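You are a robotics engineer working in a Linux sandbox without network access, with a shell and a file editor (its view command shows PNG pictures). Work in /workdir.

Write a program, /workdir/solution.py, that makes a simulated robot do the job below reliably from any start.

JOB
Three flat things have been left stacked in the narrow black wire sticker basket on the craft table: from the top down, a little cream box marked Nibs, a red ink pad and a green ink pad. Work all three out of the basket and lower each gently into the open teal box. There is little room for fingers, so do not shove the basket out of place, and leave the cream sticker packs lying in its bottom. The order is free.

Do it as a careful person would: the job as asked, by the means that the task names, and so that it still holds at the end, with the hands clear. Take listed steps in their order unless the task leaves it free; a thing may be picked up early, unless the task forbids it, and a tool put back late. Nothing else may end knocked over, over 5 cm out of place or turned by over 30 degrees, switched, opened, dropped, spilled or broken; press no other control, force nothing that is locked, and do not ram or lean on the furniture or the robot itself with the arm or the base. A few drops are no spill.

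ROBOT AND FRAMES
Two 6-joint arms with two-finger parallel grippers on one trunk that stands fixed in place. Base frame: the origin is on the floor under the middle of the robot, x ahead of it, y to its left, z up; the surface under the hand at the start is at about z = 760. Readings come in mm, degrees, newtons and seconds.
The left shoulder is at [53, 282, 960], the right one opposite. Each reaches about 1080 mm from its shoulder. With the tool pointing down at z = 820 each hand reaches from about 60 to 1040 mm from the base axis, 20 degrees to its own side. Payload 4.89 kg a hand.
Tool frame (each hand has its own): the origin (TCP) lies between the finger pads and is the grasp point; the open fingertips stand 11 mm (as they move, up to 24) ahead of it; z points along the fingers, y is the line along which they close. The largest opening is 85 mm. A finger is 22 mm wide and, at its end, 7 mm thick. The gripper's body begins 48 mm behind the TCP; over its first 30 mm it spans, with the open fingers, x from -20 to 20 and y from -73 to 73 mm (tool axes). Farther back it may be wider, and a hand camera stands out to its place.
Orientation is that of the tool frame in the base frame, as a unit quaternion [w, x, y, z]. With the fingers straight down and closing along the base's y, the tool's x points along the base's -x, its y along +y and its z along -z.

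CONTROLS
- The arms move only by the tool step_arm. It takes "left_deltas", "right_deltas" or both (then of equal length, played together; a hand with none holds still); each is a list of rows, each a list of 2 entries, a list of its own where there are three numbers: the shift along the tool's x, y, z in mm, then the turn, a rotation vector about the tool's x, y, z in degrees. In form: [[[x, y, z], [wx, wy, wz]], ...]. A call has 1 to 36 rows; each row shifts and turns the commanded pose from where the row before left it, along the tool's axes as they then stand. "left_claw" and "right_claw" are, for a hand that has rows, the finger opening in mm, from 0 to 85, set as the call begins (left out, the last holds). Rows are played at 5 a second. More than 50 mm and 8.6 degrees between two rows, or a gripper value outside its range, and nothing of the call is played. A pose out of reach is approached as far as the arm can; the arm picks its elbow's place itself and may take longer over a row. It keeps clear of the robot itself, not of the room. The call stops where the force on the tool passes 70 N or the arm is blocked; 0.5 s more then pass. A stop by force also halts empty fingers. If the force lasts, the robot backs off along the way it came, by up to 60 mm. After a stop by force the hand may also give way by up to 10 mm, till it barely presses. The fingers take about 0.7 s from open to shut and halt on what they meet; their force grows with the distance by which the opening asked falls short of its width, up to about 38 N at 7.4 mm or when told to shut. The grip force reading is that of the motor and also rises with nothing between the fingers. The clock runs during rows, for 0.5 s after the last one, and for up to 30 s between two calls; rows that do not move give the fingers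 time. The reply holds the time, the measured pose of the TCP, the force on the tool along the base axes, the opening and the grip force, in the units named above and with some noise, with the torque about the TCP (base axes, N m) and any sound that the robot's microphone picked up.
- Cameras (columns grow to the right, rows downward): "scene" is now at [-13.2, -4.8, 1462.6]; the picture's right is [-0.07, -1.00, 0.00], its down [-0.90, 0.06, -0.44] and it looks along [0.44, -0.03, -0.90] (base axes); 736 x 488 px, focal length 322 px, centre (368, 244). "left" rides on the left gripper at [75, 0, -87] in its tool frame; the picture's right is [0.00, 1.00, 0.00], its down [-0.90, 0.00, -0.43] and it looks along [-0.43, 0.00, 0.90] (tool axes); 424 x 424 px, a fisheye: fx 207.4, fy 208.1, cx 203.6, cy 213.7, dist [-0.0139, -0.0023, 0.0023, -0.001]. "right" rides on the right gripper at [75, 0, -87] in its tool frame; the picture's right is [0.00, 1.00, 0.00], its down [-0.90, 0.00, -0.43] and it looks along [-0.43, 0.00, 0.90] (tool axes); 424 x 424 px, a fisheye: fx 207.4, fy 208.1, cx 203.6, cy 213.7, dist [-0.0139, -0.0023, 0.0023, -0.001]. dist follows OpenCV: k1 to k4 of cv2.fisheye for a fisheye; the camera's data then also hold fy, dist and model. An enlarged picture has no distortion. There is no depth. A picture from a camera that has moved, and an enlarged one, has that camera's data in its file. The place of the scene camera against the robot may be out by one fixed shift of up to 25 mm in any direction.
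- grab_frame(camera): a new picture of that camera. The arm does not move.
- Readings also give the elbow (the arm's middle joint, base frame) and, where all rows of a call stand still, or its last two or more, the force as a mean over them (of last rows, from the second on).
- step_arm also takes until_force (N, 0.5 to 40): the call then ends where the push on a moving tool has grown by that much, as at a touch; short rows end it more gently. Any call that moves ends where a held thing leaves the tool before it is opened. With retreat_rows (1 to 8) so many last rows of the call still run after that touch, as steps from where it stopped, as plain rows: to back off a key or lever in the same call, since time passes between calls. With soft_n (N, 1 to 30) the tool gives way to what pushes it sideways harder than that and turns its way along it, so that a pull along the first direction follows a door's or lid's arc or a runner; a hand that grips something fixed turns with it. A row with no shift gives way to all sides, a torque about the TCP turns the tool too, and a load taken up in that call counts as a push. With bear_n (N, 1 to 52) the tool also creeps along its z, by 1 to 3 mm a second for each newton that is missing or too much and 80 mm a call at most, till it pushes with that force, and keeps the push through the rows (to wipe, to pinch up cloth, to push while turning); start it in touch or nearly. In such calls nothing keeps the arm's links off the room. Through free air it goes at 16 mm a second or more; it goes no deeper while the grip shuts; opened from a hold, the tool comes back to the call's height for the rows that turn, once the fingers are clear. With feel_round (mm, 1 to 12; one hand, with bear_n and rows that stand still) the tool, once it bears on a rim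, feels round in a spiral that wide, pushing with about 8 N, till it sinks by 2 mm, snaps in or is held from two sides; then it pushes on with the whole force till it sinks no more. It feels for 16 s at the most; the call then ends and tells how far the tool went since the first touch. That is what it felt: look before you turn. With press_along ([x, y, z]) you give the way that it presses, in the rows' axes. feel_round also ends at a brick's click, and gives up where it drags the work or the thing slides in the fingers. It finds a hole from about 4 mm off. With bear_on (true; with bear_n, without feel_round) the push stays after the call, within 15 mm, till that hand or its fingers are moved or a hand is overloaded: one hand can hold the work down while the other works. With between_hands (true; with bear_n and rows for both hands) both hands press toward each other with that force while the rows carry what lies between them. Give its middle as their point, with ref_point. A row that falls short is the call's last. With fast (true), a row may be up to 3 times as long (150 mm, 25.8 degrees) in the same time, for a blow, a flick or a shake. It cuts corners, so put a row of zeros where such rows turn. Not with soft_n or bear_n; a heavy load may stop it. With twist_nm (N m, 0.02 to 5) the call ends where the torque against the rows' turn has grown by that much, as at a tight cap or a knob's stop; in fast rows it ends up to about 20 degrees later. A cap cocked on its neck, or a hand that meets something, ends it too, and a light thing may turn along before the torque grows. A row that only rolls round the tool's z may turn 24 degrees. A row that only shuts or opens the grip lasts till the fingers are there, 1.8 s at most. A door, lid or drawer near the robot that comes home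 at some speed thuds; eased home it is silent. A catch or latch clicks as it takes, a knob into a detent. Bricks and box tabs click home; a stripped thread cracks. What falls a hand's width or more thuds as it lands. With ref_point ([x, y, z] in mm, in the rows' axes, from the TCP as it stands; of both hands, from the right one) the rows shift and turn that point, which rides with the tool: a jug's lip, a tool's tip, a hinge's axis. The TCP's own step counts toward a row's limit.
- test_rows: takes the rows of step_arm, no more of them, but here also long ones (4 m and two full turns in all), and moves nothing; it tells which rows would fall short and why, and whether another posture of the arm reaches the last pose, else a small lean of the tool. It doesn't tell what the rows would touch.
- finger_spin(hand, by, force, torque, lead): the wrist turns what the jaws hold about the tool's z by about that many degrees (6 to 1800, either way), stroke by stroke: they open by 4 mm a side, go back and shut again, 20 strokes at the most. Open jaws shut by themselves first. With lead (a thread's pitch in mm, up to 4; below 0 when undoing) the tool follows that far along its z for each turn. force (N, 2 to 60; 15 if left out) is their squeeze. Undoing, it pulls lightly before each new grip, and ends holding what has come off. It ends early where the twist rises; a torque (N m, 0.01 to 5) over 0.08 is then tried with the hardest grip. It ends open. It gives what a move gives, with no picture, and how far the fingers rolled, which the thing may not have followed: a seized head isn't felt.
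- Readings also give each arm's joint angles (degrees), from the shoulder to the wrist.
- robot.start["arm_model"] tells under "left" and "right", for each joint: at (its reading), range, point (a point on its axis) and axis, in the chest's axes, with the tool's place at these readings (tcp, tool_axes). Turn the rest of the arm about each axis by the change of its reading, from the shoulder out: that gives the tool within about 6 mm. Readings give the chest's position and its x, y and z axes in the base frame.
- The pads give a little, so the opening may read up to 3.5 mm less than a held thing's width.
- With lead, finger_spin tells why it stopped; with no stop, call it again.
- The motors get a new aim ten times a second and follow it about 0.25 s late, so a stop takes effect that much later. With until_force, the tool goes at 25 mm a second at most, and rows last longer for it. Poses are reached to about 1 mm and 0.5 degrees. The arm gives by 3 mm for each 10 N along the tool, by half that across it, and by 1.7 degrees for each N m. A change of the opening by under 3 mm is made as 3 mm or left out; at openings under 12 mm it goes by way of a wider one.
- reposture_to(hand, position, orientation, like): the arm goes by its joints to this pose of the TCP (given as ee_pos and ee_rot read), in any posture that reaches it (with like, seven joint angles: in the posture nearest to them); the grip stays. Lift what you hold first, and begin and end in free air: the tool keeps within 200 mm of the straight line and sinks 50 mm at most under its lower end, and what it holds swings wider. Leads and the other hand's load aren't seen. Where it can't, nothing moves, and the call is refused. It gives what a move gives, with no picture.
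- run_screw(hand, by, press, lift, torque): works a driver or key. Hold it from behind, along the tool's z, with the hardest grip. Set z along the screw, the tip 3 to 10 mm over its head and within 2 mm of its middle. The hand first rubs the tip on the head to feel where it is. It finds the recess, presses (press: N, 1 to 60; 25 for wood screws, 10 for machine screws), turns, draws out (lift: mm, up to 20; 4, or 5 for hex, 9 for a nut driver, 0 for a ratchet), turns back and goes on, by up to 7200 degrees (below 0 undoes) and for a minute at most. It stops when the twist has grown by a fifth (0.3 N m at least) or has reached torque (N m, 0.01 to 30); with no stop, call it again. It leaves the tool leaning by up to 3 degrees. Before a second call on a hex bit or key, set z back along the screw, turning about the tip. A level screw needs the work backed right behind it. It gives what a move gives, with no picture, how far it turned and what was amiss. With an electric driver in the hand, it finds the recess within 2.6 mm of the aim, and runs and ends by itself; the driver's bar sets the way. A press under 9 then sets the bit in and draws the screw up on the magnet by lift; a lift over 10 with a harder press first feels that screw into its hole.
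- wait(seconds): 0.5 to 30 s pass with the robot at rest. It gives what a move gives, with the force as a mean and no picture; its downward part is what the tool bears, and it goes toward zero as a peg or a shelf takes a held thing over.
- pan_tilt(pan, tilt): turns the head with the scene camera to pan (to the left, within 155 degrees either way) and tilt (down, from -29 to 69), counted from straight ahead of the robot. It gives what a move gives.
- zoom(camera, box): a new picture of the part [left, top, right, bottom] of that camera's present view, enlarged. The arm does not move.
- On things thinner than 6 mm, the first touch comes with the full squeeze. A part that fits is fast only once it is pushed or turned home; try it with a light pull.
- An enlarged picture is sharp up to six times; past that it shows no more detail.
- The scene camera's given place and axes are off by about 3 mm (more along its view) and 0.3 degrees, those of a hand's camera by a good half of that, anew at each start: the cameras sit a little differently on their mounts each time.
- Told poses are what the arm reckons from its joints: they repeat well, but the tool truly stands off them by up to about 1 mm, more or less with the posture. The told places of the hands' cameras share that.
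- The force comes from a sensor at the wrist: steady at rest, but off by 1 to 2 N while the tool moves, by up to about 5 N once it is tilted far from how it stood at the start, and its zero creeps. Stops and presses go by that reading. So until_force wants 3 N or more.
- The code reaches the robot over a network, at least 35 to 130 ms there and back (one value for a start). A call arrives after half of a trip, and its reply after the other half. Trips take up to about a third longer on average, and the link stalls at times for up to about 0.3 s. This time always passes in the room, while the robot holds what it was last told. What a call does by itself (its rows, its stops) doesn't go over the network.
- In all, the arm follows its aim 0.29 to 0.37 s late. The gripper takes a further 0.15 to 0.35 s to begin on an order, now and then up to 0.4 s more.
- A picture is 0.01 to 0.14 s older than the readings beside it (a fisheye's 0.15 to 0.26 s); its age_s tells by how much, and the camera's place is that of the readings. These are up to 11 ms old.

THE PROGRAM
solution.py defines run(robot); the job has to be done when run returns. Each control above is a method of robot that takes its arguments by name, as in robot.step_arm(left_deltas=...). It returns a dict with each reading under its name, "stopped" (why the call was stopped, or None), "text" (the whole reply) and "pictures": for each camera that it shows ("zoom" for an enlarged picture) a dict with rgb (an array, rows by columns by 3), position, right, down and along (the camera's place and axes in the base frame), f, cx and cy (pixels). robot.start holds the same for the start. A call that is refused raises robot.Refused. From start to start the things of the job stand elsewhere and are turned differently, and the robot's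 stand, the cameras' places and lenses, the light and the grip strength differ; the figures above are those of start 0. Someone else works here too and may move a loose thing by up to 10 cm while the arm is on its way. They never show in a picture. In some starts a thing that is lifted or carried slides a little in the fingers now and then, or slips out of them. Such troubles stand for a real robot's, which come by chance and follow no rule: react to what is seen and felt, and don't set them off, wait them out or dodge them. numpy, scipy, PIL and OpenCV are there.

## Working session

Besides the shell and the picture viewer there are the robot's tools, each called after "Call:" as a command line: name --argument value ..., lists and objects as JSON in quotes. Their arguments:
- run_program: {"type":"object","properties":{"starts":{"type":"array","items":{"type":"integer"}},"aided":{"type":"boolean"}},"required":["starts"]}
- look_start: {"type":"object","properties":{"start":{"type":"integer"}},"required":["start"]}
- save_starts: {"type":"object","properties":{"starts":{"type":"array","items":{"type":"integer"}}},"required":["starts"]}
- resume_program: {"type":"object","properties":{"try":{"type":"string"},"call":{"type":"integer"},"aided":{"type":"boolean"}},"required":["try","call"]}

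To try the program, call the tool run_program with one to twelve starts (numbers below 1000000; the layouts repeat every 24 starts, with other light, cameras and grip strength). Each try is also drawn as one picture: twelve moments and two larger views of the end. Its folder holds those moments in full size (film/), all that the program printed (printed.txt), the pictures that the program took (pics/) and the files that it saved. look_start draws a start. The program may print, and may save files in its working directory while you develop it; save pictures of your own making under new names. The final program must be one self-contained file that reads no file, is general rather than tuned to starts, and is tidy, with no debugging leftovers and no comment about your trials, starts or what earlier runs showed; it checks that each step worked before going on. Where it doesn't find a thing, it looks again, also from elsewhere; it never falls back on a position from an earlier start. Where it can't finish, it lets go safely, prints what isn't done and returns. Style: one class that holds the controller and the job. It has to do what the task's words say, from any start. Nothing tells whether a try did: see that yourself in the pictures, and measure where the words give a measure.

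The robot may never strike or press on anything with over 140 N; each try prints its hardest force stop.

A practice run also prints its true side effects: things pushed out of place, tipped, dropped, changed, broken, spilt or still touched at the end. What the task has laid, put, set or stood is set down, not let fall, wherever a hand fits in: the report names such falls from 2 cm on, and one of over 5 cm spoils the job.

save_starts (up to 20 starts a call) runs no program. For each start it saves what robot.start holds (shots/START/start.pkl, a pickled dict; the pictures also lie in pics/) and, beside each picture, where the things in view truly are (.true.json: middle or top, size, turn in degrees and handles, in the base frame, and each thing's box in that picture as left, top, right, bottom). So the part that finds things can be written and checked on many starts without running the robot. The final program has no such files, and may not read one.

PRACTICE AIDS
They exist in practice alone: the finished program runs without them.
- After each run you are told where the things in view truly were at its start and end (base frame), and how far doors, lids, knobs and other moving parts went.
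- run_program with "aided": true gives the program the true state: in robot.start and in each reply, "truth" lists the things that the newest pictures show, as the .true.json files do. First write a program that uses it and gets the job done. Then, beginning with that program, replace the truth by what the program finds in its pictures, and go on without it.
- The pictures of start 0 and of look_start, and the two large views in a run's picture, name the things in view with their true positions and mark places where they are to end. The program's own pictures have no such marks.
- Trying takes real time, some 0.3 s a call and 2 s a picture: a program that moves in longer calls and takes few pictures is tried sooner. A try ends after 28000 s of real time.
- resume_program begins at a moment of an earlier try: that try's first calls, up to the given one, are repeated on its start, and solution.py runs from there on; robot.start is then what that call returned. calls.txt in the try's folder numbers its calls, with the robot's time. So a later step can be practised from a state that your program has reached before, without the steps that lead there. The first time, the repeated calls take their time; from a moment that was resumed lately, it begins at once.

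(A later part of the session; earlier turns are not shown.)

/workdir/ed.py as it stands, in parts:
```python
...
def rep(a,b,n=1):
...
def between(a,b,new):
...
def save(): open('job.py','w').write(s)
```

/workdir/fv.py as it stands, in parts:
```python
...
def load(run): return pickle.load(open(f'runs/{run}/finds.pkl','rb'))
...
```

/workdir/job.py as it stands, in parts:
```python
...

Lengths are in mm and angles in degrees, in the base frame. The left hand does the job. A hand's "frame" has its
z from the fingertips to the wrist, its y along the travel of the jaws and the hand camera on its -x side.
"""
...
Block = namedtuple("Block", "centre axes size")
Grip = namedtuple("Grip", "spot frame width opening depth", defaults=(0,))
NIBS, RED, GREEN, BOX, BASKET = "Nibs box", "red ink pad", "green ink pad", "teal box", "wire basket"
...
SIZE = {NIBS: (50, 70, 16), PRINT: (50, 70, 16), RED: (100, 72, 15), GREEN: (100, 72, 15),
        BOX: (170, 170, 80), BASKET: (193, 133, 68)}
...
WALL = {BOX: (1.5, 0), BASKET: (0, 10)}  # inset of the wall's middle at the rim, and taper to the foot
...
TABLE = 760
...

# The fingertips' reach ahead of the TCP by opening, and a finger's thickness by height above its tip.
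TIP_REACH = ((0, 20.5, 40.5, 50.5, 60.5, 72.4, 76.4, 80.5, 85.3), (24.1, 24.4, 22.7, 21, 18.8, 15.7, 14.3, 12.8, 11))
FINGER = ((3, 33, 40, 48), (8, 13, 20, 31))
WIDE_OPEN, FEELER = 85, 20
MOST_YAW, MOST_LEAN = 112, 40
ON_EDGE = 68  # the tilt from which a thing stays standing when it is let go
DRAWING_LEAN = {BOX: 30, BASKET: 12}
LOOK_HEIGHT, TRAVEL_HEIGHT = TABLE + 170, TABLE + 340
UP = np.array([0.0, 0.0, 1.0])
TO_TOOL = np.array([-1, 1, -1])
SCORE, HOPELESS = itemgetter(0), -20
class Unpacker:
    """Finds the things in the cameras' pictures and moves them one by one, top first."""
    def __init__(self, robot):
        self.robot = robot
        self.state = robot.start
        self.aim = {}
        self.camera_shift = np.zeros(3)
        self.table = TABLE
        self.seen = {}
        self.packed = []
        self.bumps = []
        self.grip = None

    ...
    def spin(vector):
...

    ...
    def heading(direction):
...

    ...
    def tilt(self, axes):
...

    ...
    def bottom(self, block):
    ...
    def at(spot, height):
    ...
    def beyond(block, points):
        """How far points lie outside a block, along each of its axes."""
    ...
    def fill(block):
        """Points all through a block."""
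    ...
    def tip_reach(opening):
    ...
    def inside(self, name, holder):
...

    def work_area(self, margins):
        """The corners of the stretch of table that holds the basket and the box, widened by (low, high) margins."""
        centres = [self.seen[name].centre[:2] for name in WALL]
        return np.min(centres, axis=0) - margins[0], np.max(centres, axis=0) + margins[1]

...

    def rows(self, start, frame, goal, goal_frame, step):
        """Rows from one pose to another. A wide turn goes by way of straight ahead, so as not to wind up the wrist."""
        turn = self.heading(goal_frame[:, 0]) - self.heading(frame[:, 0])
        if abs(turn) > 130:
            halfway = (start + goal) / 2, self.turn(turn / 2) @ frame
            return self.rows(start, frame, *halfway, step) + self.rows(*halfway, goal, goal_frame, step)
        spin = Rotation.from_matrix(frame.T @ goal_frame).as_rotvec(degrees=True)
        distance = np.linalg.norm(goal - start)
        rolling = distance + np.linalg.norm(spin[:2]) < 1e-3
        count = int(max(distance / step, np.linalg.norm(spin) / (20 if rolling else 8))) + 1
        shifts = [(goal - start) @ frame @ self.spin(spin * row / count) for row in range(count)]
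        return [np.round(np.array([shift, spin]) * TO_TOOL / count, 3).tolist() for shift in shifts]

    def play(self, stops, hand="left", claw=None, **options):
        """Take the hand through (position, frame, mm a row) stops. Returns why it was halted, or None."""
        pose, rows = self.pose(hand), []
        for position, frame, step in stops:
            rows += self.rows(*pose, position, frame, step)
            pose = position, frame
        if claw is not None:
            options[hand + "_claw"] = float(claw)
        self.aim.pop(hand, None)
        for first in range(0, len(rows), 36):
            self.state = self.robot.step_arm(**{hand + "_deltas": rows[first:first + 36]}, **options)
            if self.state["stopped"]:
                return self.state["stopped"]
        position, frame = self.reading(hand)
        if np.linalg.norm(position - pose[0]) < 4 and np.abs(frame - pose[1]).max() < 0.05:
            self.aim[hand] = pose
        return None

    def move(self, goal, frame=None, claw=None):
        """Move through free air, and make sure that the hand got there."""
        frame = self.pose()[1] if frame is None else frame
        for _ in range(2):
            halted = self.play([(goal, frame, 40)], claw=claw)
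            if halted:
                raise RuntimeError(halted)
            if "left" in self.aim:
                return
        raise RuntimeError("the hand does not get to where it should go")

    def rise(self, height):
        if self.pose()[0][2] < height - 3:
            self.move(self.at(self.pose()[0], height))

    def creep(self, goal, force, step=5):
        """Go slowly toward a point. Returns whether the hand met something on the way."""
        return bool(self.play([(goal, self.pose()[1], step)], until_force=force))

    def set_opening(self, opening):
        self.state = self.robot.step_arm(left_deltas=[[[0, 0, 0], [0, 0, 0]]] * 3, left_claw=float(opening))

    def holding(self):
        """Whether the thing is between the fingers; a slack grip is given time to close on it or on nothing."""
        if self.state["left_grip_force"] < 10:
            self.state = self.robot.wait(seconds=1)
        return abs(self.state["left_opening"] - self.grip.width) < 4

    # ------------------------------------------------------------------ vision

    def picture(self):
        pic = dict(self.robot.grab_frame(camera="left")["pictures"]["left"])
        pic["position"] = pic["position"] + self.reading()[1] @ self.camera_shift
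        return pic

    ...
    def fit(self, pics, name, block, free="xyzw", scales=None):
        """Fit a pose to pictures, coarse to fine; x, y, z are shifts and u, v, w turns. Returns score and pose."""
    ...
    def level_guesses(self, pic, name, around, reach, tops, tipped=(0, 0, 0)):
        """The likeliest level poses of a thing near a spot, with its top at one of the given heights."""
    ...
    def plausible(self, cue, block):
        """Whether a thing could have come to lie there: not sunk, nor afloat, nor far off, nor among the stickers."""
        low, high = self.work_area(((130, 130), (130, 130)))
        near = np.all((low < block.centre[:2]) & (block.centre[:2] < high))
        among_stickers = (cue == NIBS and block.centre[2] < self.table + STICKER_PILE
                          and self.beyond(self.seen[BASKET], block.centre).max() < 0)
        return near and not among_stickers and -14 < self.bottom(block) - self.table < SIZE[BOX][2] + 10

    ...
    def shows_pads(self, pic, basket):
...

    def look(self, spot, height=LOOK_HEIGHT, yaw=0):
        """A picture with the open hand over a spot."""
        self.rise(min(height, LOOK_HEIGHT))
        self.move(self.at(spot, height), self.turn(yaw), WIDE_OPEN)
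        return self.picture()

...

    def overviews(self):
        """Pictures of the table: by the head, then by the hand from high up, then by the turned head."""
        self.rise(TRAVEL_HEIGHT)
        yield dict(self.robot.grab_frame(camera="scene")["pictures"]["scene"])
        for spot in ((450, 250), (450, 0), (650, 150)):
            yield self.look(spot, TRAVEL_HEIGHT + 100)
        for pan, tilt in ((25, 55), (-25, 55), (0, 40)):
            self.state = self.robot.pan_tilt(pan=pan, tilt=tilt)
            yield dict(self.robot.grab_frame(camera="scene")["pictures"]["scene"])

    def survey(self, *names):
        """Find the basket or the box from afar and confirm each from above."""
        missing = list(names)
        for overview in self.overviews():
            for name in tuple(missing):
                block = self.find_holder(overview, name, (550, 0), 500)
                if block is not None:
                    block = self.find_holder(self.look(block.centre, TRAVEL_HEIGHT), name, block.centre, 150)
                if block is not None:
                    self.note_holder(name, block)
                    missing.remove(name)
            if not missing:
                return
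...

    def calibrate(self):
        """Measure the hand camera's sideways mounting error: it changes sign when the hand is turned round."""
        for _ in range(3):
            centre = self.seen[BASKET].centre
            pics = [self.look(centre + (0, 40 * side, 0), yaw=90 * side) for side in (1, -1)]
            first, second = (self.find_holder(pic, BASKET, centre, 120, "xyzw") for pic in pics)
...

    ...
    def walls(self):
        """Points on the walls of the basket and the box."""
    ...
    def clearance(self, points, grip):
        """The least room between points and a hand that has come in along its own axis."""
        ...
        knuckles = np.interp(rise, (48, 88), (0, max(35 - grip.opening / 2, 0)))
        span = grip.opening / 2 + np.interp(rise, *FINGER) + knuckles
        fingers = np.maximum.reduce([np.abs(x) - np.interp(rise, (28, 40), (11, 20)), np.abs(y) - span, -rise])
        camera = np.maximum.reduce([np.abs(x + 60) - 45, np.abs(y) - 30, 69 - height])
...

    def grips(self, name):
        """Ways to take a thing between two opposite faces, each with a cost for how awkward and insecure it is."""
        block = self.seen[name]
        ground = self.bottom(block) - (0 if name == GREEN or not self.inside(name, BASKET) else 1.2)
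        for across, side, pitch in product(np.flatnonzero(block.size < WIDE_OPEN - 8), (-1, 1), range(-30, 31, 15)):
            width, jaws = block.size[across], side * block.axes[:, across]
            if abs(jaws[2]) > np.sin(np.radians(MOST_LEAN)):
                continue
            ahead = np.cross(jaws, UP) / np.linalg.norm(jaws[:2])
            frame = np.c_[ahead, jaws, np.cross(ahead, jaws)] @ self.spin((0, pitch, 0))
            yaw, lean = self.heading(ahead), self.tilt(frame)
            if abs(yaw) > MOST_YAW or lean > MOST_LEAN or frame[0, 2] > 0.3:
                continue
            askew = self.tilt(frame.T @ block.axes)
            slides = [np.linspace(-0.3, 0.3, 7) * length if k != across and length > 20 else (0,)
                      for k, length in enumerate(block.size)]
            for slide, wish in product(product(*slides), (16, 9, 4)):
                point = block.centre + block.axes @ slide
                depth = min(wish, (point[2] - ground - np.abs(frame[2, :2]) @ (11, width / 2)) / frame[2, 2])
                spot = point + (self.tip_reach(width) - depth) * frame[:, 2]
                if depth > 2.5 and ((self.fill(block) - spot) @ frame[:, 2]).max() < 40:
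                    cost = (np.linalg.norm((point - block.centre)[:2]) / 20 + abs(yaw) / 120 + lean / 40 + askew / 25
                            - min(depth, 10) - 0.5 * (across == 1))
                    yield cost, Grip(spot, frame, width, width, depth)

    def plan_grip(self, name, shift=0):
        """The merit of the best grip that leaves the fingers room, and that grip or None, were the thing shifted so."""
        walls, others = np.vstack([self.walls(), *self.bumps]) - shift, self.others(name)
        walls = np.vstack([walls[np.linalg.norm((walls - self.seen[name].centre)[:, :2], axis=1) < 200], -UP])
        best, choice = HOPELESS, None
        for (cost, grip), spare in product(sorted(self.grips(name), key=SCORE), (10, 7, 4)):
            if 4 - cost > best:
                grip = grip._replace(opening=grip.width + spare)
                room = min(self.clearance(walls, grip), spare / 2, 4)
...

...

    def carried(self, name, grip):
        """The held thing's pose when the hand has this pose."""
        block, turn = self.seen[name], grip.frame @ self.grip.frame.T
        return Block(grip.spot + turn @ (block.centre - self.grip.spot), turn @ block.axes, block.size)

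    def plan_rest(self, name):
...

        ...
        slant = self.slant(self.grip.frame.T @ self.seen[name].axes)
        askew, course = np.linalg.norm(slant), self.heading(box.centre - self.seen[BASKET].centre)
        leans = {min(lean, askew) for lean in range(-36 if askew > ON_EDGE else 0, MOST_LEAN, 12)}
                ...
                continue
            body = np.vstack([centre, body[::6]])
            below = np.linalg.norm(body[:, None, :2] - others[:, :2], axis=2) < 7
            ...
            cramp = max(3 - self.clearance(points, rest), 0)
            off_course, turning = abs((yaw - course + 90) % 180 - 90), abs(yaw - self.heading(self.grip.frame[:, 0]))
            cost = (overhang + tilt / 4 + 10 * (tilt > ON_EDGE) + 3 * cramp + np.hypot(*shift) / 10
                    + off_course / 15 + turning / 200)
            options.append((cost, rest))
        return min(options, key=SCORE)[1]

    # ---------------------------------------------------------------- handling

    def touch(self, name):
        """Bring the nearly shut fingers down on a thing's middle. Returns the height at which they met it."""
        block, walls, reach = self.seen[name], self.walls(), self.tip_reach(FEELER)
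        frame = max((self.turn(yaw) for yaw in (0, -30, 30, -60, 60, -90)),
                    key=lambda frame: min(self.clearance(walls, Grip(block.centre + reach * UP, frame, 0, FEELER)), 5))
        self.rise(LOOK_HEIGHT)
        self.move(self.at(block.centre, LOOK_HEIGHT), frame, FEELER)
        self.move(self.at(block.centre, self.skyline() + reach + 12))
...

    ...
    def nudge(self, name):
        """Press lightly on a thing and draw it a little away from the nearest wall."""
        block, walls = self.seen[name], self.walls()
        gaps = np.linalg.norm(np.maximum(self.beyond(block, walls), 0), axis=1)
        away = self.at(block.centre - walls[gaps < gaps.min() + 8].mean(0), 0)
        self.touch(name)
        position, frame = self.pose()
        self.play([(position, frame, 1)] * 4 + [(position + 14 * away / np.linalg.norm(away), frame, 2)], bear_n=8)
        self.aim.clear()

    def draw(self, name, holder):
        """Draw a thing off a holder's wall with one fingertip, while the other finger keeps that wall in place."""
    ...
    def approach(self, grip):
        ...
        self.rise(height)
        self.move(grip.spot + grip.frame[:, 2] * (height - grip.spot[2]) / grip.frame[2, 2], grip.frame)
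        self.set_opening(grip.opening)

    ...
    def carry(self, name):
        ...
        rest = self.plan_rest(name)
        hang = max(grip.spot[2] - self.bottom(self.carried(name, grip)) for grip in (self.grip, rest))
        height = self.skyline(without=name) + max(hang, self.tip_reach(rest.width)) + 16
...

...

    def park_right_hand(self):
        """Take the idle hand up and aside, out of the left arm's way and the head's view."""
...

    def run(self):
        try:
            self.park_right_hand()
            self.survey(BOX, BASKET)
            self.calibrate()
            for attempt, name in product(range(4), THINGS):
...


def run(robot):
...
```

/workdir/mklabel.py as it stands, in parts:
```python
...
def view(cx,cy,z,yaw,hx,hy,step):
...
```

```bash
cd /workdir && cat > t15.py <<'EOF'
import pickle,numpy as np,json,glob
np.set_printoptions(suppress=True,precision=2,linewidth=160)
s=pickle.load(open('shots/13/start.pkl','rb'))
print({k:v for k,v in s.items() if k not in('pictures','text','arm_model')})
for h in ('left','right'):
    print(h); m=s['arm_model'][h]
    for k,v in m.items():
        if isinstance(v,list) and isinstance(v[0],dict):
            for j in v: print('  ',j)
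        else: print('  ',k,v)
for n in list(range(24))+[37,44,45,61,68,69]:
    try: s=pickle.load(open(f'shots/{n}/start.pkl','rb'))
    except Exception: continue
    T={t['name']:t for t in json.load(open(f'shots/{n}/pics/000_scene.true.json'))} if 0 else None
    print(n,s['left_ee_pos'],s['right_ee_pos'],s.get('head pan, tilt'), s['chest position'])
EOF
python t15.py; head -c 600 shots/13/pics/000_scene.true.json
```

```text
{'stopped': None, 'time_s': 0.0, 'left_ee_pos': [598.1, 244.4, 1125.7], 'left_ee_rot': [0.0, 0.001, 1.0, 0.001], 'left_wrist_force': [0.0, 0.0, 0.0], 'left_ft_torque': [0.0, 0.0, 0.0], 'left_opening': 85.1, 'left_grip_force': 0.0, 'left_joint angles': [4.4, 7.9, 0.0, 84.0, 91.9, 90.1, 4.3], 'left_elbow': [117.9, 408.1, 1381.1], 'right_ee_pos': [518.3, -214.7, 1115.0], 'right_ee_rot': [0.001, 0.001, 1.0, 0.0], 'right_wrist_force': [0.0, 0.0, 0.0], 'right_ft_torque': [0.0, 0.0, 0.0], 'right_opening': 85.1, 'right_grip_force': 0.0, 'right_joint angles': [8.7, -0.9, 0.0, 95.0, 94.1, 90.0, 8.8], 'right_elbow': [51.9, -414.0, 1385.0], 'chest position': [-0.0, 0.0, 959.9], 'chest axes': [[1.0, -0.0004, 0.0], [0.0004, 1.0, 0.0], [0.0, 0.0, 1.0]], 'head pan, tilt': [-1.6, 28.9]}
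left
   at [4.41, 7.9, 0.0, 84.04, 91.89, 90.11, 4.3]
   range [[-170.0, 170.0], [-95.0, 112.0], [0.0, 0.0], [2.0, 164.0], [-66.0, 273.0], [-170.0, 170.0], [-175.0, 175.0]]
   point [[60.0, 420.0, 0.0], [49.4, 282.4, 0.0], [49.4, 282.4, 0.0], [117.7, 408.5, 421.0], [508.3, 378.4, 407.8], [498.5, 251.8, 407.8], [598.2, 244.3, 307.7]]
   axis [[0.0, 0.0, -1.0], [0.0768, 0.997, 0.0], [0.0, 0.0, 0.0], [0.0768, 0.997, 0.0], [-0.0768, -0.997, 0.0], [0.997, -0.0768, -0.0007], [0.0005, -0.0019, 1.0]]
   slides [False, False, False, False, False, False, False]
   tcp [598.1, 244.6, 165.6]
   tool_axes [[-1.0, 0.0018, 0.0005], [0.0018, 1.0, 0.0019], [-0.0005, 0.0019, -1.0]]
right
   at [8.71, -0.93, 0.0, 95.02, 94.14, 90.03, 8.76]
   range [[-170.0, 170.0], [-95.0, 112.0], [0.0, 0.0], [2.0, 164.0], [-66.0, 273.0], [-170.0, 170.0], [-175.0, 175.0]]
   point [[60.0, -420.0, 0.0], [39.1, -283.6, 0.0], [39.1, -283.6, 0.0], [52.2, -414.1, 424.9], [438.7, -354.9, 397.0], [419.4, -229.4, 397.0], [518.4, -214.3, 297.1]]
   axis [[0.0, 0.0, 1.0], [-0.1514, 0.9885, 0.0], [0.0, 0.0, 0.0], [-0.1514, 0.9885, 0.0], [0.1514, -0.9885, 0.0], [-0.9885, -0.1514, -0.0008], [0.0009, -0.0004, -1.0]]
   slides [False, False, False, False, False, False, False]
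   tcp [518.5, -214.4, 155.0]
   tool_axes [[-1.0, 0.0009, -0.0009], [0.0009, 1.0, -0.0004], [0.0009, -0.0004, -1.0]]
0 [541.4, 261.0, 1099.7] [642.5, -258.1, 1105.5] [-3.8, 63.9] [-0.0, -0.0, 960.1]
1 [529.1, 327.9, 1074.0] [538.9, -153.9, 1102.6] [-14.2, 60.2] [0.1, 0.0, 959.9]
2 [589.5, 374.4, 1155.9] [551.5, -100.7, 1093.2] [4.3, 46.3] [0.1, 0.1, 960.1]
3 [536.9, 288.6, 1053.0] [677.8, -302.4, 1071.0] [-10.3, 64.4] [0.1, -0.1, 960.0]
4 [634.2, 247.0, 1112.1] [590.4, -323.7, 1072.7] [-5.5, 57.8] [-0.1, -0.1, 959.9]
5 [577.9, 297.7, 1150.5] [531.9, -175.3, 1105.3] [-20.1, 68.8] [0.0, -0.2, 960.1]
6 [521.1, 318.8, 1126.3] [571.9, -172.1, 1053.5] [16.8, 51.0] [-0.1, -0.0, 960.0]
7 [512.5, 227.4, 1104.7] [513.2, -225.8, 1154.2] [-8.3, 62.0] [-0.1, 0.1, 960.0]
8 [601.2, 260.9, 1061.7] [588.7, -297.9, 1103.4] [-18.5, 61.2] [0.0, 0.1, 960.0]
9 [492.2, 269.9, 1112.8] [530.2, -181.8, 1109.3] [-14.5, 62.6] [0.1, -0.0, 959.9]
10 [485.8, 279.4, 1151.4] [540.0, -150.7, 1052.5] [-16.3, 57.6] [-0.1, -0.1, 960.0]
11 [615.1, 282.8, 1060.2] [531.4, -177.9, 1153.0] [2.5, 59.0] [0.1, -0.0, 959.9]
12 [581.3, 354.4, 1089.3] [524.3, -198.2, 1114.7] [-6.0, 68.6] [0.0, 0.0, 959.9]
13 [598.1, 244.4, 1125.7] [518.3, -214.7, 1115.0] [-1.6, 28.9] [-0.0, 0.0, 959.9]
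14 [513.3, 225.8, 1159.1] [514.9, -222.0, 1119.2] [-14.7, 67.5] [-0.1, 0.1, 960.0]
15 [534.0, 284.1, 1068.0] [607.0, -230.7, 1079.8] [-1.8, 51.0] [-0.1, 0.1, 960.0]
16 [522.2, 204.3, 1079.7] [516.7, -217.1, 1134.7] [-19.5, 59.3] [-0.1, 0.1, 959.9]
17 [599.2, 231.8, 1143.0] [512.8, -226.8, 1119.5] [6.2, 50.1] [0.1, -0.0, 960.0]
18 [484.8, 281.6, 1133.3] [521.0, -206.4, 1071.4] [-16.3, 57.9] [0.1, -0.2, 960.0]
19 [615.6, 259.9, 1089.2] [512.7, -226.9, 1139.5] [-4.5, 58.5] [-0.0, -0.0, 960.0]
20 [526.0, 192.9, 1127.0] [534.3, -168.0, 1103.3] [5.5, 54.3] [0.1, 0.0, 960.1]
21 [567.3, 340.9, 1138.8] [594.9, -236.3, 1076.4] [-10.2, 47.5] [-0.1, 0.0, 959.9]
22 [528.9, 350.1, 1059.9] [548.9, -115.0, 1147.9] [7.8, 50.5] [-0.1, 0.0, 959.9]
23 [502.6, 248.1, 1130.9] [546.9, -122.6, 1119.0] [-19.6, 52.5] [0.0, -0.0, 960.0]
37 [617.7, 236.1, 1054.2] [571.8, -272.1, 1084.8] [-4.6, 27.9] [0.1, 0.2, 960.0]
44 [550.1, 268.3, 1138.5] [534.0, -169.2, 1110.8] [-9.6, 43.9] [-0.1, 0.1, 960.0]
45 [555.7, 266.8, 1105.5] [519.8, -208.7, 1113.9] [9.8, 51.0] [0.0, -0.0, 960.1]
61 [610.4, 187.3, 1120.6] [619.2, -227.8, 1056.8] [7.2, 42.8] [0.0, -0.0, 960.0]
68 [634.7, 382.5, 1079.4] [540.0, -150.6, 1159.8] [-24.0, 55.5] [0.2, 0.1, 959.9]
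69 [486.5, 278.5, 1160.7] [527.8, -188.9, 1121.2] [10.1, 55.7] [-0.1, 0.1, 960.0]
{"time_s": 0.0, "things": [{"name": "tin of nibs", "centre": [720.0, -30.0, 830.0], "size": [70.0, 50.0, 16.0], "yaw": 180.0, "tilt": 0, "foot_top_z": [822.0, 838.0], "box": [365, 327, 383, 347]}, {"name": "open gift box", "centre": [956.0, 14.0, 800.0], "size": [170.0, 170.0, 80.0], "yaw": -91.0, "tilt": 0, "foot_top_z": [760.0, 840.0], "box": [333, 274, 383, 320]}, {"name": "red ink pad", "centre": [720.0, -30.0, 814.0], "size": [100.0, 72.0, 15.0], "yaw": -90.0, "tilt": 0, "foot_top_z": [807.0, 822.0], "box": [357, 331, 391, 351]}, {"name": "green ink pad", "centre": [720.0, -30.0, 799.0], 
```

```bash
cd /workdir && ls runs/045_start20/pics runs/045_start13/pics; cat > t16.py <<'EOF'
import pickle,numpy as np,json,sys,time
from PIL import Image
import importlib
J=importlib.import_module(sys.argv[1] if len(sys.argv)>1 else 'job')
np.set_printoptions(suppress=True,precision=2,linewidth=160)
for n in (13,20,21,37,44,45,61,68,69):
    s=pickle.load(open(f'shots/{n}/start.pkl','rb'))
    class R: start=s
    u=J.Unpacker(R); pic=dict(s['pictures']['scene'])
    for name in (J.BOX,J.BASKET):
        tops = u.table + J.SIZE[name][2] + np.array((0,))
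        fits=[u.fit([pic],name,g,'xyw') for g in u.level_guesses(pic,name,(550,0),500,tops)]
        print(n,name,[(round(float(a),2),b.centre[:2].round().tolist())+((bool(u.shows_pads(pic,b)),) if name==J.BASKET else ()) for a,b in fits[:4]])
EOF
python t16.py
```

```text
runs/045_start13/pics:
000_left.json
000_left.png
000_right.json
000_right.png
000_scene.json
000_scene.png
002_scene.json
002_scene.png

runs/045_start20/pics:
000_left.json
000_left.png
000_right.json
000_right.png
000_scene.json
000_scene.png
002_scene.json
002_scene.png
13 teal box [(0.85, [942.0, 7.0]), (0.85, [942.0, 7.0]), (0.85, [942.0, 7.0]), (0.85, [942.0, 6.0])]
13 wire basket [(0.11, [718.0, -33.0], True), (0.05, [748.0, -70.0], True), (0.03, [500.0, 503.0], False), (0.02, [640.0, 291.0], False)]
20 teal box [(0.67, [725.0, -93.0]), (0.67, [725.0, -93.0]), (0.67, [726.0, -93.0]), (0.67, [726.0, -93.0])]
20 wire basket [(0.09, [392.0, 52.0], True), (0.15, [442.0, 107.0], True), (0.11, [411.0, 76.0], True), (0.11, [423.0, 125.0], True)]
21 teal box [(0.76, [672.0, -79.0]), (0.76, [672.0, -80.0]), (0.76, [673.0, -79.0]), (0.76, [673.0, -79.0])]
21 wire basket [(0.18, [418.0, 99.0], True), (0.09, [388.0, 26.0], True), (0.06, [395.0, 401.0], False), (0.13, [437.0, 118.0], False)]
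37 teal box [(0.79, [931.0, 10.0]), (0.79, [931.0, 10.0]), (0.79, [932.0, 10.0]), (0.79, [931.0, 10.0])]
37 wire basket [(0.05, [677.0, -56.0], True), (0.05, [737.0, -62.0], True), (0.04, [699.0, -55.0], True), (0.05, [717.0, -57.0], True)]
44 teal box [(0.54, [716.0, -87.0]), (0.54, [717.0, -87.0]), (0.54, [716.0, -87.0]), (0.54, [716.0, -87.0])]
44 wire basket [(0.18, [435.0, 110.0], True), (0.13, [405.0, 79.0], True), (0.12, [473.0, 146.0], False), (0.08, [405.0, 35.0], False)]
45 teal box [(0.79, [686.0, -88.0]), (0.79, [686.0, -88.0]), (0.79, [686.0, -88.0]), (0.79, [686.0, -88.0])]
45 wire basket [(0.19, [435.0, 92.0], True), (0.08, [387.0, 39.0], True), (0.13, [405.0, 63.0], True), (0.11, [473.0, 128.0], False)]
61 teal box [(0.77, [949.0, 5.0]), (0.77, [949.0, 5.0]), (0.77, [949.0, 5.0]), (0.77, [949.0, 5.0])]
61 wire basket [(0.12, [722.0, -35.0], True), (0.07, [411.0, 494.0], False), (0.04, [266.0, 340.0], False), (0.04, [752.0, -69.0], True)]
68 teal box [(0.52, [686.0, -106.0]), (0.52, [686.0, -106.0]), (0.52, [685.0, -106.0]), (0.52, [685.0, -106.0])]
68 wire basket [(0.05, [545.0, 484.0], False), (0.09, [521.0, 471.0], False), (0.09, [521.0, 471.0], False), (0.18, [405.0, 91.0], True)]
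69 teal box [(0.84, [699.0, -71.0]), (0.84, [699.0, -71.0]), (0.84, [699.0, -71.0]), (0.84, [699.0, -71.0])]
69 wire basket [(0.17, [447.0, 107.0], True), (0.08, [398.0, 52.0], True), (0.11, [417.0, 76.0], True), (0.12, [466.0, 125.0], True)]
```

```bash
cd /workdir && cp job.py job_v4.py && python - <<'EOF'
import json,glob
T={}
for n in (0,2,96):
  for f in glob.glob(f'shots/{n}/pics/*.true.json'):
    for t in json.load(open(f))['things']:
        T[(t['name'],tuple(t['centre'][:2]))]=t
for t in T.values():
    if t.get('foot_top_z',[0,0])[1]>810: print(t['name'],t['centre'],t.get('size'),t.get('yaw'),t.get('foot_top_z'))
EOF
cat ed.py
```

```text
tin of nibs [370.0, 180.0, 830.0] [70.0, 50.0, 16.0] 90.0 [822.0, 838.0]
open gift box [449.0, -156.0, 800.0] [170.0, 170.0, 80.0] 177.0 [760.0, 840.0]
red ink pad [370.0, 180.0, 814.0] [100.0, 72.0, 15.0] -180.0 [807.0, 822.0]
sage notebook [610.0, 171.0, 864.0] [150.0, 12.0, 205.0] 128.0 [763.0, 965.0]
sage notebook [620.0, 179.0, 864.0] [150.0, 12.0, 205.0] 128.0 [763.0, 965.0]
sage notebook [600.0, 164.0, 864.0] [150.0, 12.0, 205.0] 128.0 [763.0, 965.0]
box of push pins [510.0, 210.0, 787.0] [40.0, 50.0, 55.0] 95.0 [760.0, 815.0]
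wire easel [611.0, 172.0, 825.0] [98.0, 108.0, 131.0] 128.0 [760.0, 891.0]
thick notebook [655.0, 15.0, 877.0] [140.0, 35.0, 235.0] 100.0 [760.0, 995.0]
wire basket [375.0, 175.0, 795.0] [134.0, 194.0, 70.0] 90.0 [760.0, 830.0]
open gift box [459.0, -132.0, 800.0] [170.0, 170.0, 80.0] 170.0 [760.0, 840.0]
wire easel [610.0, 172.0, 825.0] [98.0, 108.0, 131.0] 128.0 [760.0, 891.0]
corner rounder [419.0, -400.0, 869.0] [184.0, 249.0, 219.0] 90.0 [760.0, 979.0]
s=open('job.py').read()
def rep(a,b,n=1):
    global s
    assert s.count(a)==n,(a,s.count(a)); s=s.replace(a,b)
def between(a,b,new):
    global s
    i=s.index(a); j=s.index(b,i); s=s[:i]+new+s[j:]
def save(): open('job.py','w').write(s)
```

```bash
cd /workdir && cat > e1.py <<'EOF'
exec(open('ed.py').read())
rep('''Lengths are in mm and angles in degrees, in the base frame. The left hand does the job. A hand's "frame" has its
z from the fingertips to the wrist, its y along the travel of the jaws and the hand camera on its -x side.''',
'''Lengths are in mm and angles in degrees, in the base frame. One hand does the job. A hand's "frame" has its z
from the fingertips to the wrist, its y along the travel of the jaws and the hand camera on its -x side.''')
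rep('''MOST_YAW, MOST_LEAN = 112, 40
''','''
# The left arm (the right one is its mirror image): its first axis from the chest, the usable length of upper arm and
# forearm, and how far the wrist lies ahead of the forearm's end, inside the arm's plane and behind the TCP.
SHOULDER, ARM_LENGTH = (60, 420, 0), 805
WRIST_AHEAD, WRIST_INSIDE, WRIST_BEHIND = 100, 134, 242
SIDE = {"left": 1, "right": -1}
MOST_ROLL, MOST_LEAN = 170, 40
''')
rep('''LOOK_HEIGHT, TRAVEL_HEIGHT = TABLE + 170, TABLE + 340''','''LOOK_HEIGHT, TRAVEL_HEIGHT, PARKING_HEIGHT = TABLE + 170, TABLE + 340, TABLE + 490''')
rep('''        self.aim = {}
''','''        self.chest = np.array(robot.start["chest position"], float)
        self.hand = "left"
        self.aim = {}
        self.bench = np.eye(3)
''')
between('''    def work_area(self, margins):''','''    def rows(self''','''    def confine(self, spot, near, far, ends):
        """The nearest spot on the stretch of table that holds the basket and the box, widened by these margins."""
        centres = [self.seen[name].centre @ self.bench for name in WALL]
        low, high = np.min(centres, axis=0) - (near, ends, np.inf), np.max(centres, axis=0) + (far, ends, np.inf)
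        return self.bench @ np.clip(spot @ self.bench, low, high)

    @staticmethod
    def in_line(spot, frame, height):
        """Where a hand that points at a spot is at this height."""
        return spot + frame[:, 2] * (height - spot[2]) / frame[2, 2]

    # ------------------------------------------------------------------- reach

    def shoulder(self, hand):
        return self.chest + np.multiply(SHOULDER, (1, SIDE[hand], 1))

    def arm_normal(self, hand, wrist):
        """The leftward normal of the upright plane in which an arm lies when its wrist is at a point."""
        x, y, _ = wrist - self.shoulder(hand)
        bearing = np.arctan2(y, x) + SIDE[hand] * np.arcsin(min(WRIST_INSIDE / np.hypot(x, y), 1))
        return np.array([-np.sin(bearing), np.cos(bearing), 0])

    def posture(self, position, frame):
        """The distance from shoulder to forearm's end and the wrist's roll, with the working hand at this pose."""
        wrist = position + WRIST_BEHIND * frame[:, 2]
        normal = self.arm_normal(self.hand, wrist)
        ahead = np.cross(normal, frame[:, 2])
        end = wrist + SIDE[self.hand] * WRIST_INSIDE * normal - WRIST_AHEAD * ahead / np.linalg.norm(ahead)
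        return np.linalg.norm(end - self.shoulder(self.hand)), -self.heading(ahead @ frame)

    def reaches(self, spot, frame, height=LOOK_HEIGHT):
        """Whether the hand can have this frame at a height over a spot, and so also anywhere below."""
        length, roll = self.posture(self.at(spot, height), frame)
        return length < ARM_LENGTH and abs(roll) < MOST_ROLL

    def leanings(self, spot, frame):
        """A frame with its fingers leant ever farther away from the shoulder, which lengthens the arm's reach."""
        axis = self.turn(self.heading(spot - self.shoulder(self.hand)))[:, 1]
        return (self.spin(-lean * axis) @ frame for lean in range(0, MOST_LEAN + 1, 5))

    def extended(self, spot, frame, height=LOOK_HEIGHT):
        """The frame, leant outward as little as lets the hand be at a height over a spot, or None."""
        return next((leant for leant in self.leanings(spot, frame) if self.reaches(spot, leant, height)), None)

    # ------------------------------------------------------------------ motion

    def pose(self):
        """Position and frame of the hand: those last commanded, unless it was halted on its way there."""
        return self.aim.get(self.hand) or self.reading()

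    def reading(self):
        w, x, y, z = self.sensed("ee_rot")
        return np.array(self.sensed("ee_pos"), float), Rotation.from_quat([x, y, z, w]).as_matrix() * TO_TOOL

    def sensed(self, name):
        return self.state[f"{self.hand}_{name}"]

''')
rep('''        turn = self.heading(goal_frame[:, 0]) - self.heading(frame[:, 0])
''','''        turn = self.posture(goal, goal_frame)[1] - self.posture(start, frame)[1]
''')
between('''    def play(self''','''    def move(self''','''    def play(self, stops, claw=None, **options):
        """Take the hand through (position, frame, mm a row) stops. Returns why it was halted, or None."""
        pose, rows = self.pose(), []
        for position, frame, step in stops:
            rows += self.rows(*pose, position, frame, step)
            pose = position, frame
        if claw is not None:
            options[self.hand + "_claw"] = float(claw)
        self.aim.clear()
        for first in range(0, len(rows), 36):
            self.state = self.robot.step_arm(**{self.hand + "_deltas": rows[first:first + 36]}, **options)
            if self.state["stopped"]:
                return self.state["stopped"]
        position, frame = self.reading()
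        if np.linalg.norm(position - pose[0]) < 4 and np.abs(frame - pose[1]).max() < 0.05:
            self.aim[self.hand] = pose
        return None

''')
rep('''            if "left" in self.aim:''','''            if self.aim:''')
between('''    def rise(self''','''    def creep(self''','''    def rise(self, height):
        position, frame = self.pose()
        if position[2] < height - 3:
            self.move(self.at(position, height), self.extended(position, frame, height))

    def hover(self, spot, height, frame):
        """Hold the open hand over a spot or, where that is too far, short of the spot and pointing at it."""
        self.rise(min(height, LOOK_HEIGHT))
        for leant in self.leanings(spot, frame):
            position = self.in_line(self.at(spot, self.table), leant, height)
            if self.reaches(position, leant, height):
                return self.move(position, leant, WIDE_OPEN)
        raise RuntimeError("the place is out of reach")

    def change_hands(self, hand):
        """Take the hand that was in use up and aside, out of the other arm's way and the head's view."""
        self.rise(PARKING_HEIGHT)
        self.move(self.at((650, 450 * SIDE[self.hand]), PARKING_HEIGHT), np.eye(3))
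        self.hand = hand

''')
rep('''        self.state = self.robot.step_arm(left_deltas=[[[0, 0, 0], [0, 0, 0]]] * 3, left_claw=float(opening))''',
'''        still = [[[0, 0, 0], [0, 0, 0]]] * 3
        self.state = self.robot.step_arm(**{self.hand + "_deltas": still, self.hand + "_claw": float(opening)})''')
rep('''self.state["left_grip_force"]''','''self.sensed("grip_force")''')
rep('''self.state["left_opening"]''','''self.sensed("opening")''')
rep('''camera="left")["pictures"]["left"])''','''camera=self.hand)["pictures"][self.hand])''')
rep('''        low, high = self.work_area(((130, 130), (130, 130)))
        near = np.all((low < block.centre[:2]) & (block.centre[:2] < high))
''','''        near = np.allclose(self.confine(block.centre, 130, 130, 130), block.centre)
''')
between('''    def look(self''','''    def overviews(self''','''    def look(self, spot, height=LOOK_HEIGHT, frame=None):
        self.hover(spot, height, self.bench if frame is None else frame)
        return self.picture()

    def views(self, spot, height):
        """Pictures of a spot from three sides; the hand stays about the basket and the box, where the air is free."""
        return [self.look(self.confine(spot + self.bench @ offset, 120, 50, 60), height)
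                for offset in ((50, 0, 0), (0, -60, 0), (0, 60, 0))]

''')
rep('''        for spot in ((450, 250), (450, 0), (650, 150)):
            yield self.look(spot, TRAVEL_HEIGHT + 100)''','''        for x, y in ((450, 250), (450, 0), (650, 150)):
            yield self.look(self.at((x, y * SIDE[self.hand]), 0), TRAVEL_HEIGHT + 100)''')
rep('''(550, 0), 500)''','''(600, 0), 550)''')
rep('''yaw=90 * side) for side''','''frame=self.turn(90 * side)) for side''')
rep('''    def calibrate(self):''','''    def take_position(self):
        """Work with the arm that reaches the box over the basket, where nothing tall stands.

        The bench frame has its x along the basket, away from that arm.
        """
        basket, box = self.seen[BASKET], self.seen[BOX]
        hand = min(SIDE, key=lambda hand: abs((basket.centre - self.shoulder(hand)) @ self.arm_normal(hand, box.centre)))
        away = np.sign(basket.axes[:, 0] @ (basket.centre - self.shoulder(hand) / 2))
        self.bench = self.turn(self.heading(away * basket.axes[:, 0]))
        if hand != self.hand:
            self.change_hands(hand)
            self.hover(basket.centre, TRAVEL_HEIGHT, np.eye(3))

    def calibrate(self):''')
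rep('''np.interp(rise, (28, 40), (11, 20))''','''np.interp(rise, *BREADTH)''')
rep('''# The fingertips' reach ahead of the TCP by opening, and a finger's thickness by height above its tip.''',
'''# The fingertips' reach ahead of the TCP by opening; a finger's thickness and half its breadth by height above its tip.''')
rep('''FINGER = ((3, 33, 40, 48), (8, 13, 20, 31))
''','''THICKNESS = ((3, 33, 40, 48), (8, 13, 20, 31))
BREADTH = ((28, 40, 90, 100), (11, 20, 20, 38))
''')
rep('''*FINGER)''','''*THICKNESS)''')
between('''    def grips(self''','''    def plan_grip(self''','''    def grips(self, name):
        """Ways to take a thing between two opposite faces, each with a cost for how awkward and insecure it is.

        Where the box can only be reached with a leaning hand, the thing is to be taken at that angle.
        """
        block, box = self.seen[name], self.seen[BOX].centre
        ground = self.bottom(block) - (0 if name == GREEN or not self.inside(name, BASKET) else 1.2)
        face = block.axes[:, 2] * np.copysign(1, block.axes[2, 2])
        reaching = self.extended(box, np.eye(3))
        needed = MOST_LEAN if reaching is None else self.tilt(reaching)
        for across, side, pitch in product(np.flatnonzero(block.size < WIDE_OPEN - 8), (-1, 1), range(-30, 31, 10)):
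            width, jaws = block.size[across], side * block.axes[:, across]
            if abs(jaws[2]) > np.sin(np.radians(MOST_LEAN)):
                continue
            ahead = np.cross(jaws, UP) / np.linalg.norm(jaws[:2])
            frame = np.c_[ahead, jaws, np.cross(ahead, jaws)] @ self.spin((0, pitch, 0))
            yaw, lean = self.heading(ahead @ self.bench), self.tilt(frame)
            if lean > MOST_LEAN or frame[:, 2] @ self.bench[:, 0] > 0.35 or not self.reaches(block.centre, frame):
                continue
            askew = self.tilt(frame.T @ block.axes)
            lacking = needed and max(needed + np.degrees(np.arcsin(0.999 * face @ frame[:, 0])), 0)
            slides = [np.linspace(-0.3, 0.3, 7) * length if k != across and length > 20 else (0,)
                      for k, length in enumerate(block.size)]
            for slide, wish in product(product(*slides), (16, 9, 4)):
                point = block.centre + block.axes @ slide
                depth = min(wish, (point[2] - ground - np.abs(frame[2, :2]) @ (11, width / 2)) / frame[2, 2])
                spot = point + (self.tip_reach(width) - depth) * frame[:, 2]
                if depth > 2.5 - 3 * bool(needed) and ((self.fill(block) - spot) @ frame[:, 2]).max() < 40:
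                    cost = (np.linalg.norm((point - block.centre)[:2]) / 20 + abs(yaw) / 120 + lean / 40 + askew / 25
                            + lacking / 2 - min(depth, 10) - 0.5 * (across == 1))
                    yield cost, Grip(spot, frame, width, width, depth)

''')
between('''        askew, course = ''','''            body = np.vstack([centre''','''        askew, course = np.linalg.norm(slant), self.turn(self.heading(box.centre - self.seen[BASKET].centre))
        leans = {min(lean, askew) for lean in range(-36 if askew > ON_EDGE else 0, MOST_LEAN, 12)}
        roll = self.posture(self.grip.spot, self.grip.frame)[1]
        options = []
        for lean, yaw, shift in product(leans, range(-180, 180, 15), product(range(-40, 41, 20), repeat=2)):
            centre = self.at(box.centre + box.axes @ (*shift, 0), 0)
            frame = course @ self.turn(yaw) @ self.spin(slant * lean / (askew + 1e-9))
            frame = self.extended(centre - self.carried(name, np.zeros(3), frame).centre, frame)
            if (frame is None or not self.reaches(self.grip.spot, frame)
                    or frame[:, 2] @ self.bench[:, 0] > 0.1 or frame[:, 2] @ course[:, 0] > 0.2):
                continue
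            spot = centre - self.carried(name, np.zeros(3), frame).centre
            thing = self.carried(name, spot, frame)
            body = self.fill(thing)
            if self.beyond(box, body)[:, :2].max() > -9:
                continue
''')
rep('''            off_course, turning = abs((yaw - course + 90) % 180 - 90), abs(yaw - self.heading(self.grip.frame[:, 0]))
''','''            off_course, turning = abs((yaw + 90) % 180 - 90), abs(self.posture(rest.spot, frame)[1] - roll)
''')
rep('''        return min(options, key=SCORE)[1]

    # -----''','''        if not options:
            raise RuntimeError("the box is out of reach")
        return min(options, key=SCORE)[1]

    # -----''')
rep('''    def carried(self, name, grip):
        """The held thing's pose when the hand has this pose."""
        block, turn = self.seen[name], grip.frame @ self.grip.frame.T
        return Block(grip.spot + turn''','''    def carried(self, name, spot, frame):
        """The held thing's pose when the hand has this pose."""
        block, turn = self.seen[name], frame @ self.grip.frame.T
        return Block(spot + turn''')
rep('''self.carried(name, grip))''','''self.carried(name, grip.spot, grip.frame))''')
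between('''        block, walls, reach = self.seen[name]''','''        self.rise(LOOK_HEIGHT)
        self.move(self.at(block.centre, LOOK''','''        block, walls = self.seen[name], self.walls()
        frames = (self.extended(block.centre, self.bench @ self.turn(yaw)) for yaw in sorted(range(-150, 181, 30), key=abs))
        feelers = [Grip(block.centre + np.abs(frame[2]) @ (11, FEELER / 2 + 7, self.tip_reach(FEELER)) * UP, frame, 0, FEELER)
                   for frame in frames if frame is not None]
        if not feelers:
            raise RuntimeError("it is out of reach")
        feeler = max(feelers, key=lambda feeler: min(self.clearance(walls, feeler), 5))
        frame, reach = feeler.frame, feeler.spot[2] - block.centre[2]
''')
rep('''self.move(grip.spot + grip.frame[:, 2] * (height - grip.spot[2]) / grip.frame[2, 2], grip.frame)''','''self.move(self.in_line(grip.spot, grip.frame, height), grip.frame)''')
between('''    def park_right_hand(self''','''    def run(self''','')
rep('''            self.park_right_hand()
            self.survey(BOX, BASKET)
''','''            self.change_hands("left")
            self.survey(BOX, BASKET)
            self.take_position()
''')
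rep('''        self.hand = "left"
''','''        self.hand = "right"
''')
save()
EOF
python e1.py && python -c "import job" && grep -n "inward\[1\]\|left\b" job.py
```

```text
67:# The left arm (the right one is its mirror image): its first axis from the chest, the usable length of upper arm and
71:SIDE = {"left": 1, "right": -1}
778:        side = np.copysign(1, inward[1])
898:        for attempts_left in range(8, -1, -1):
901:                if cue is None or not attempts_left or self.covered(name):
929:            self.change_hands("left")
```

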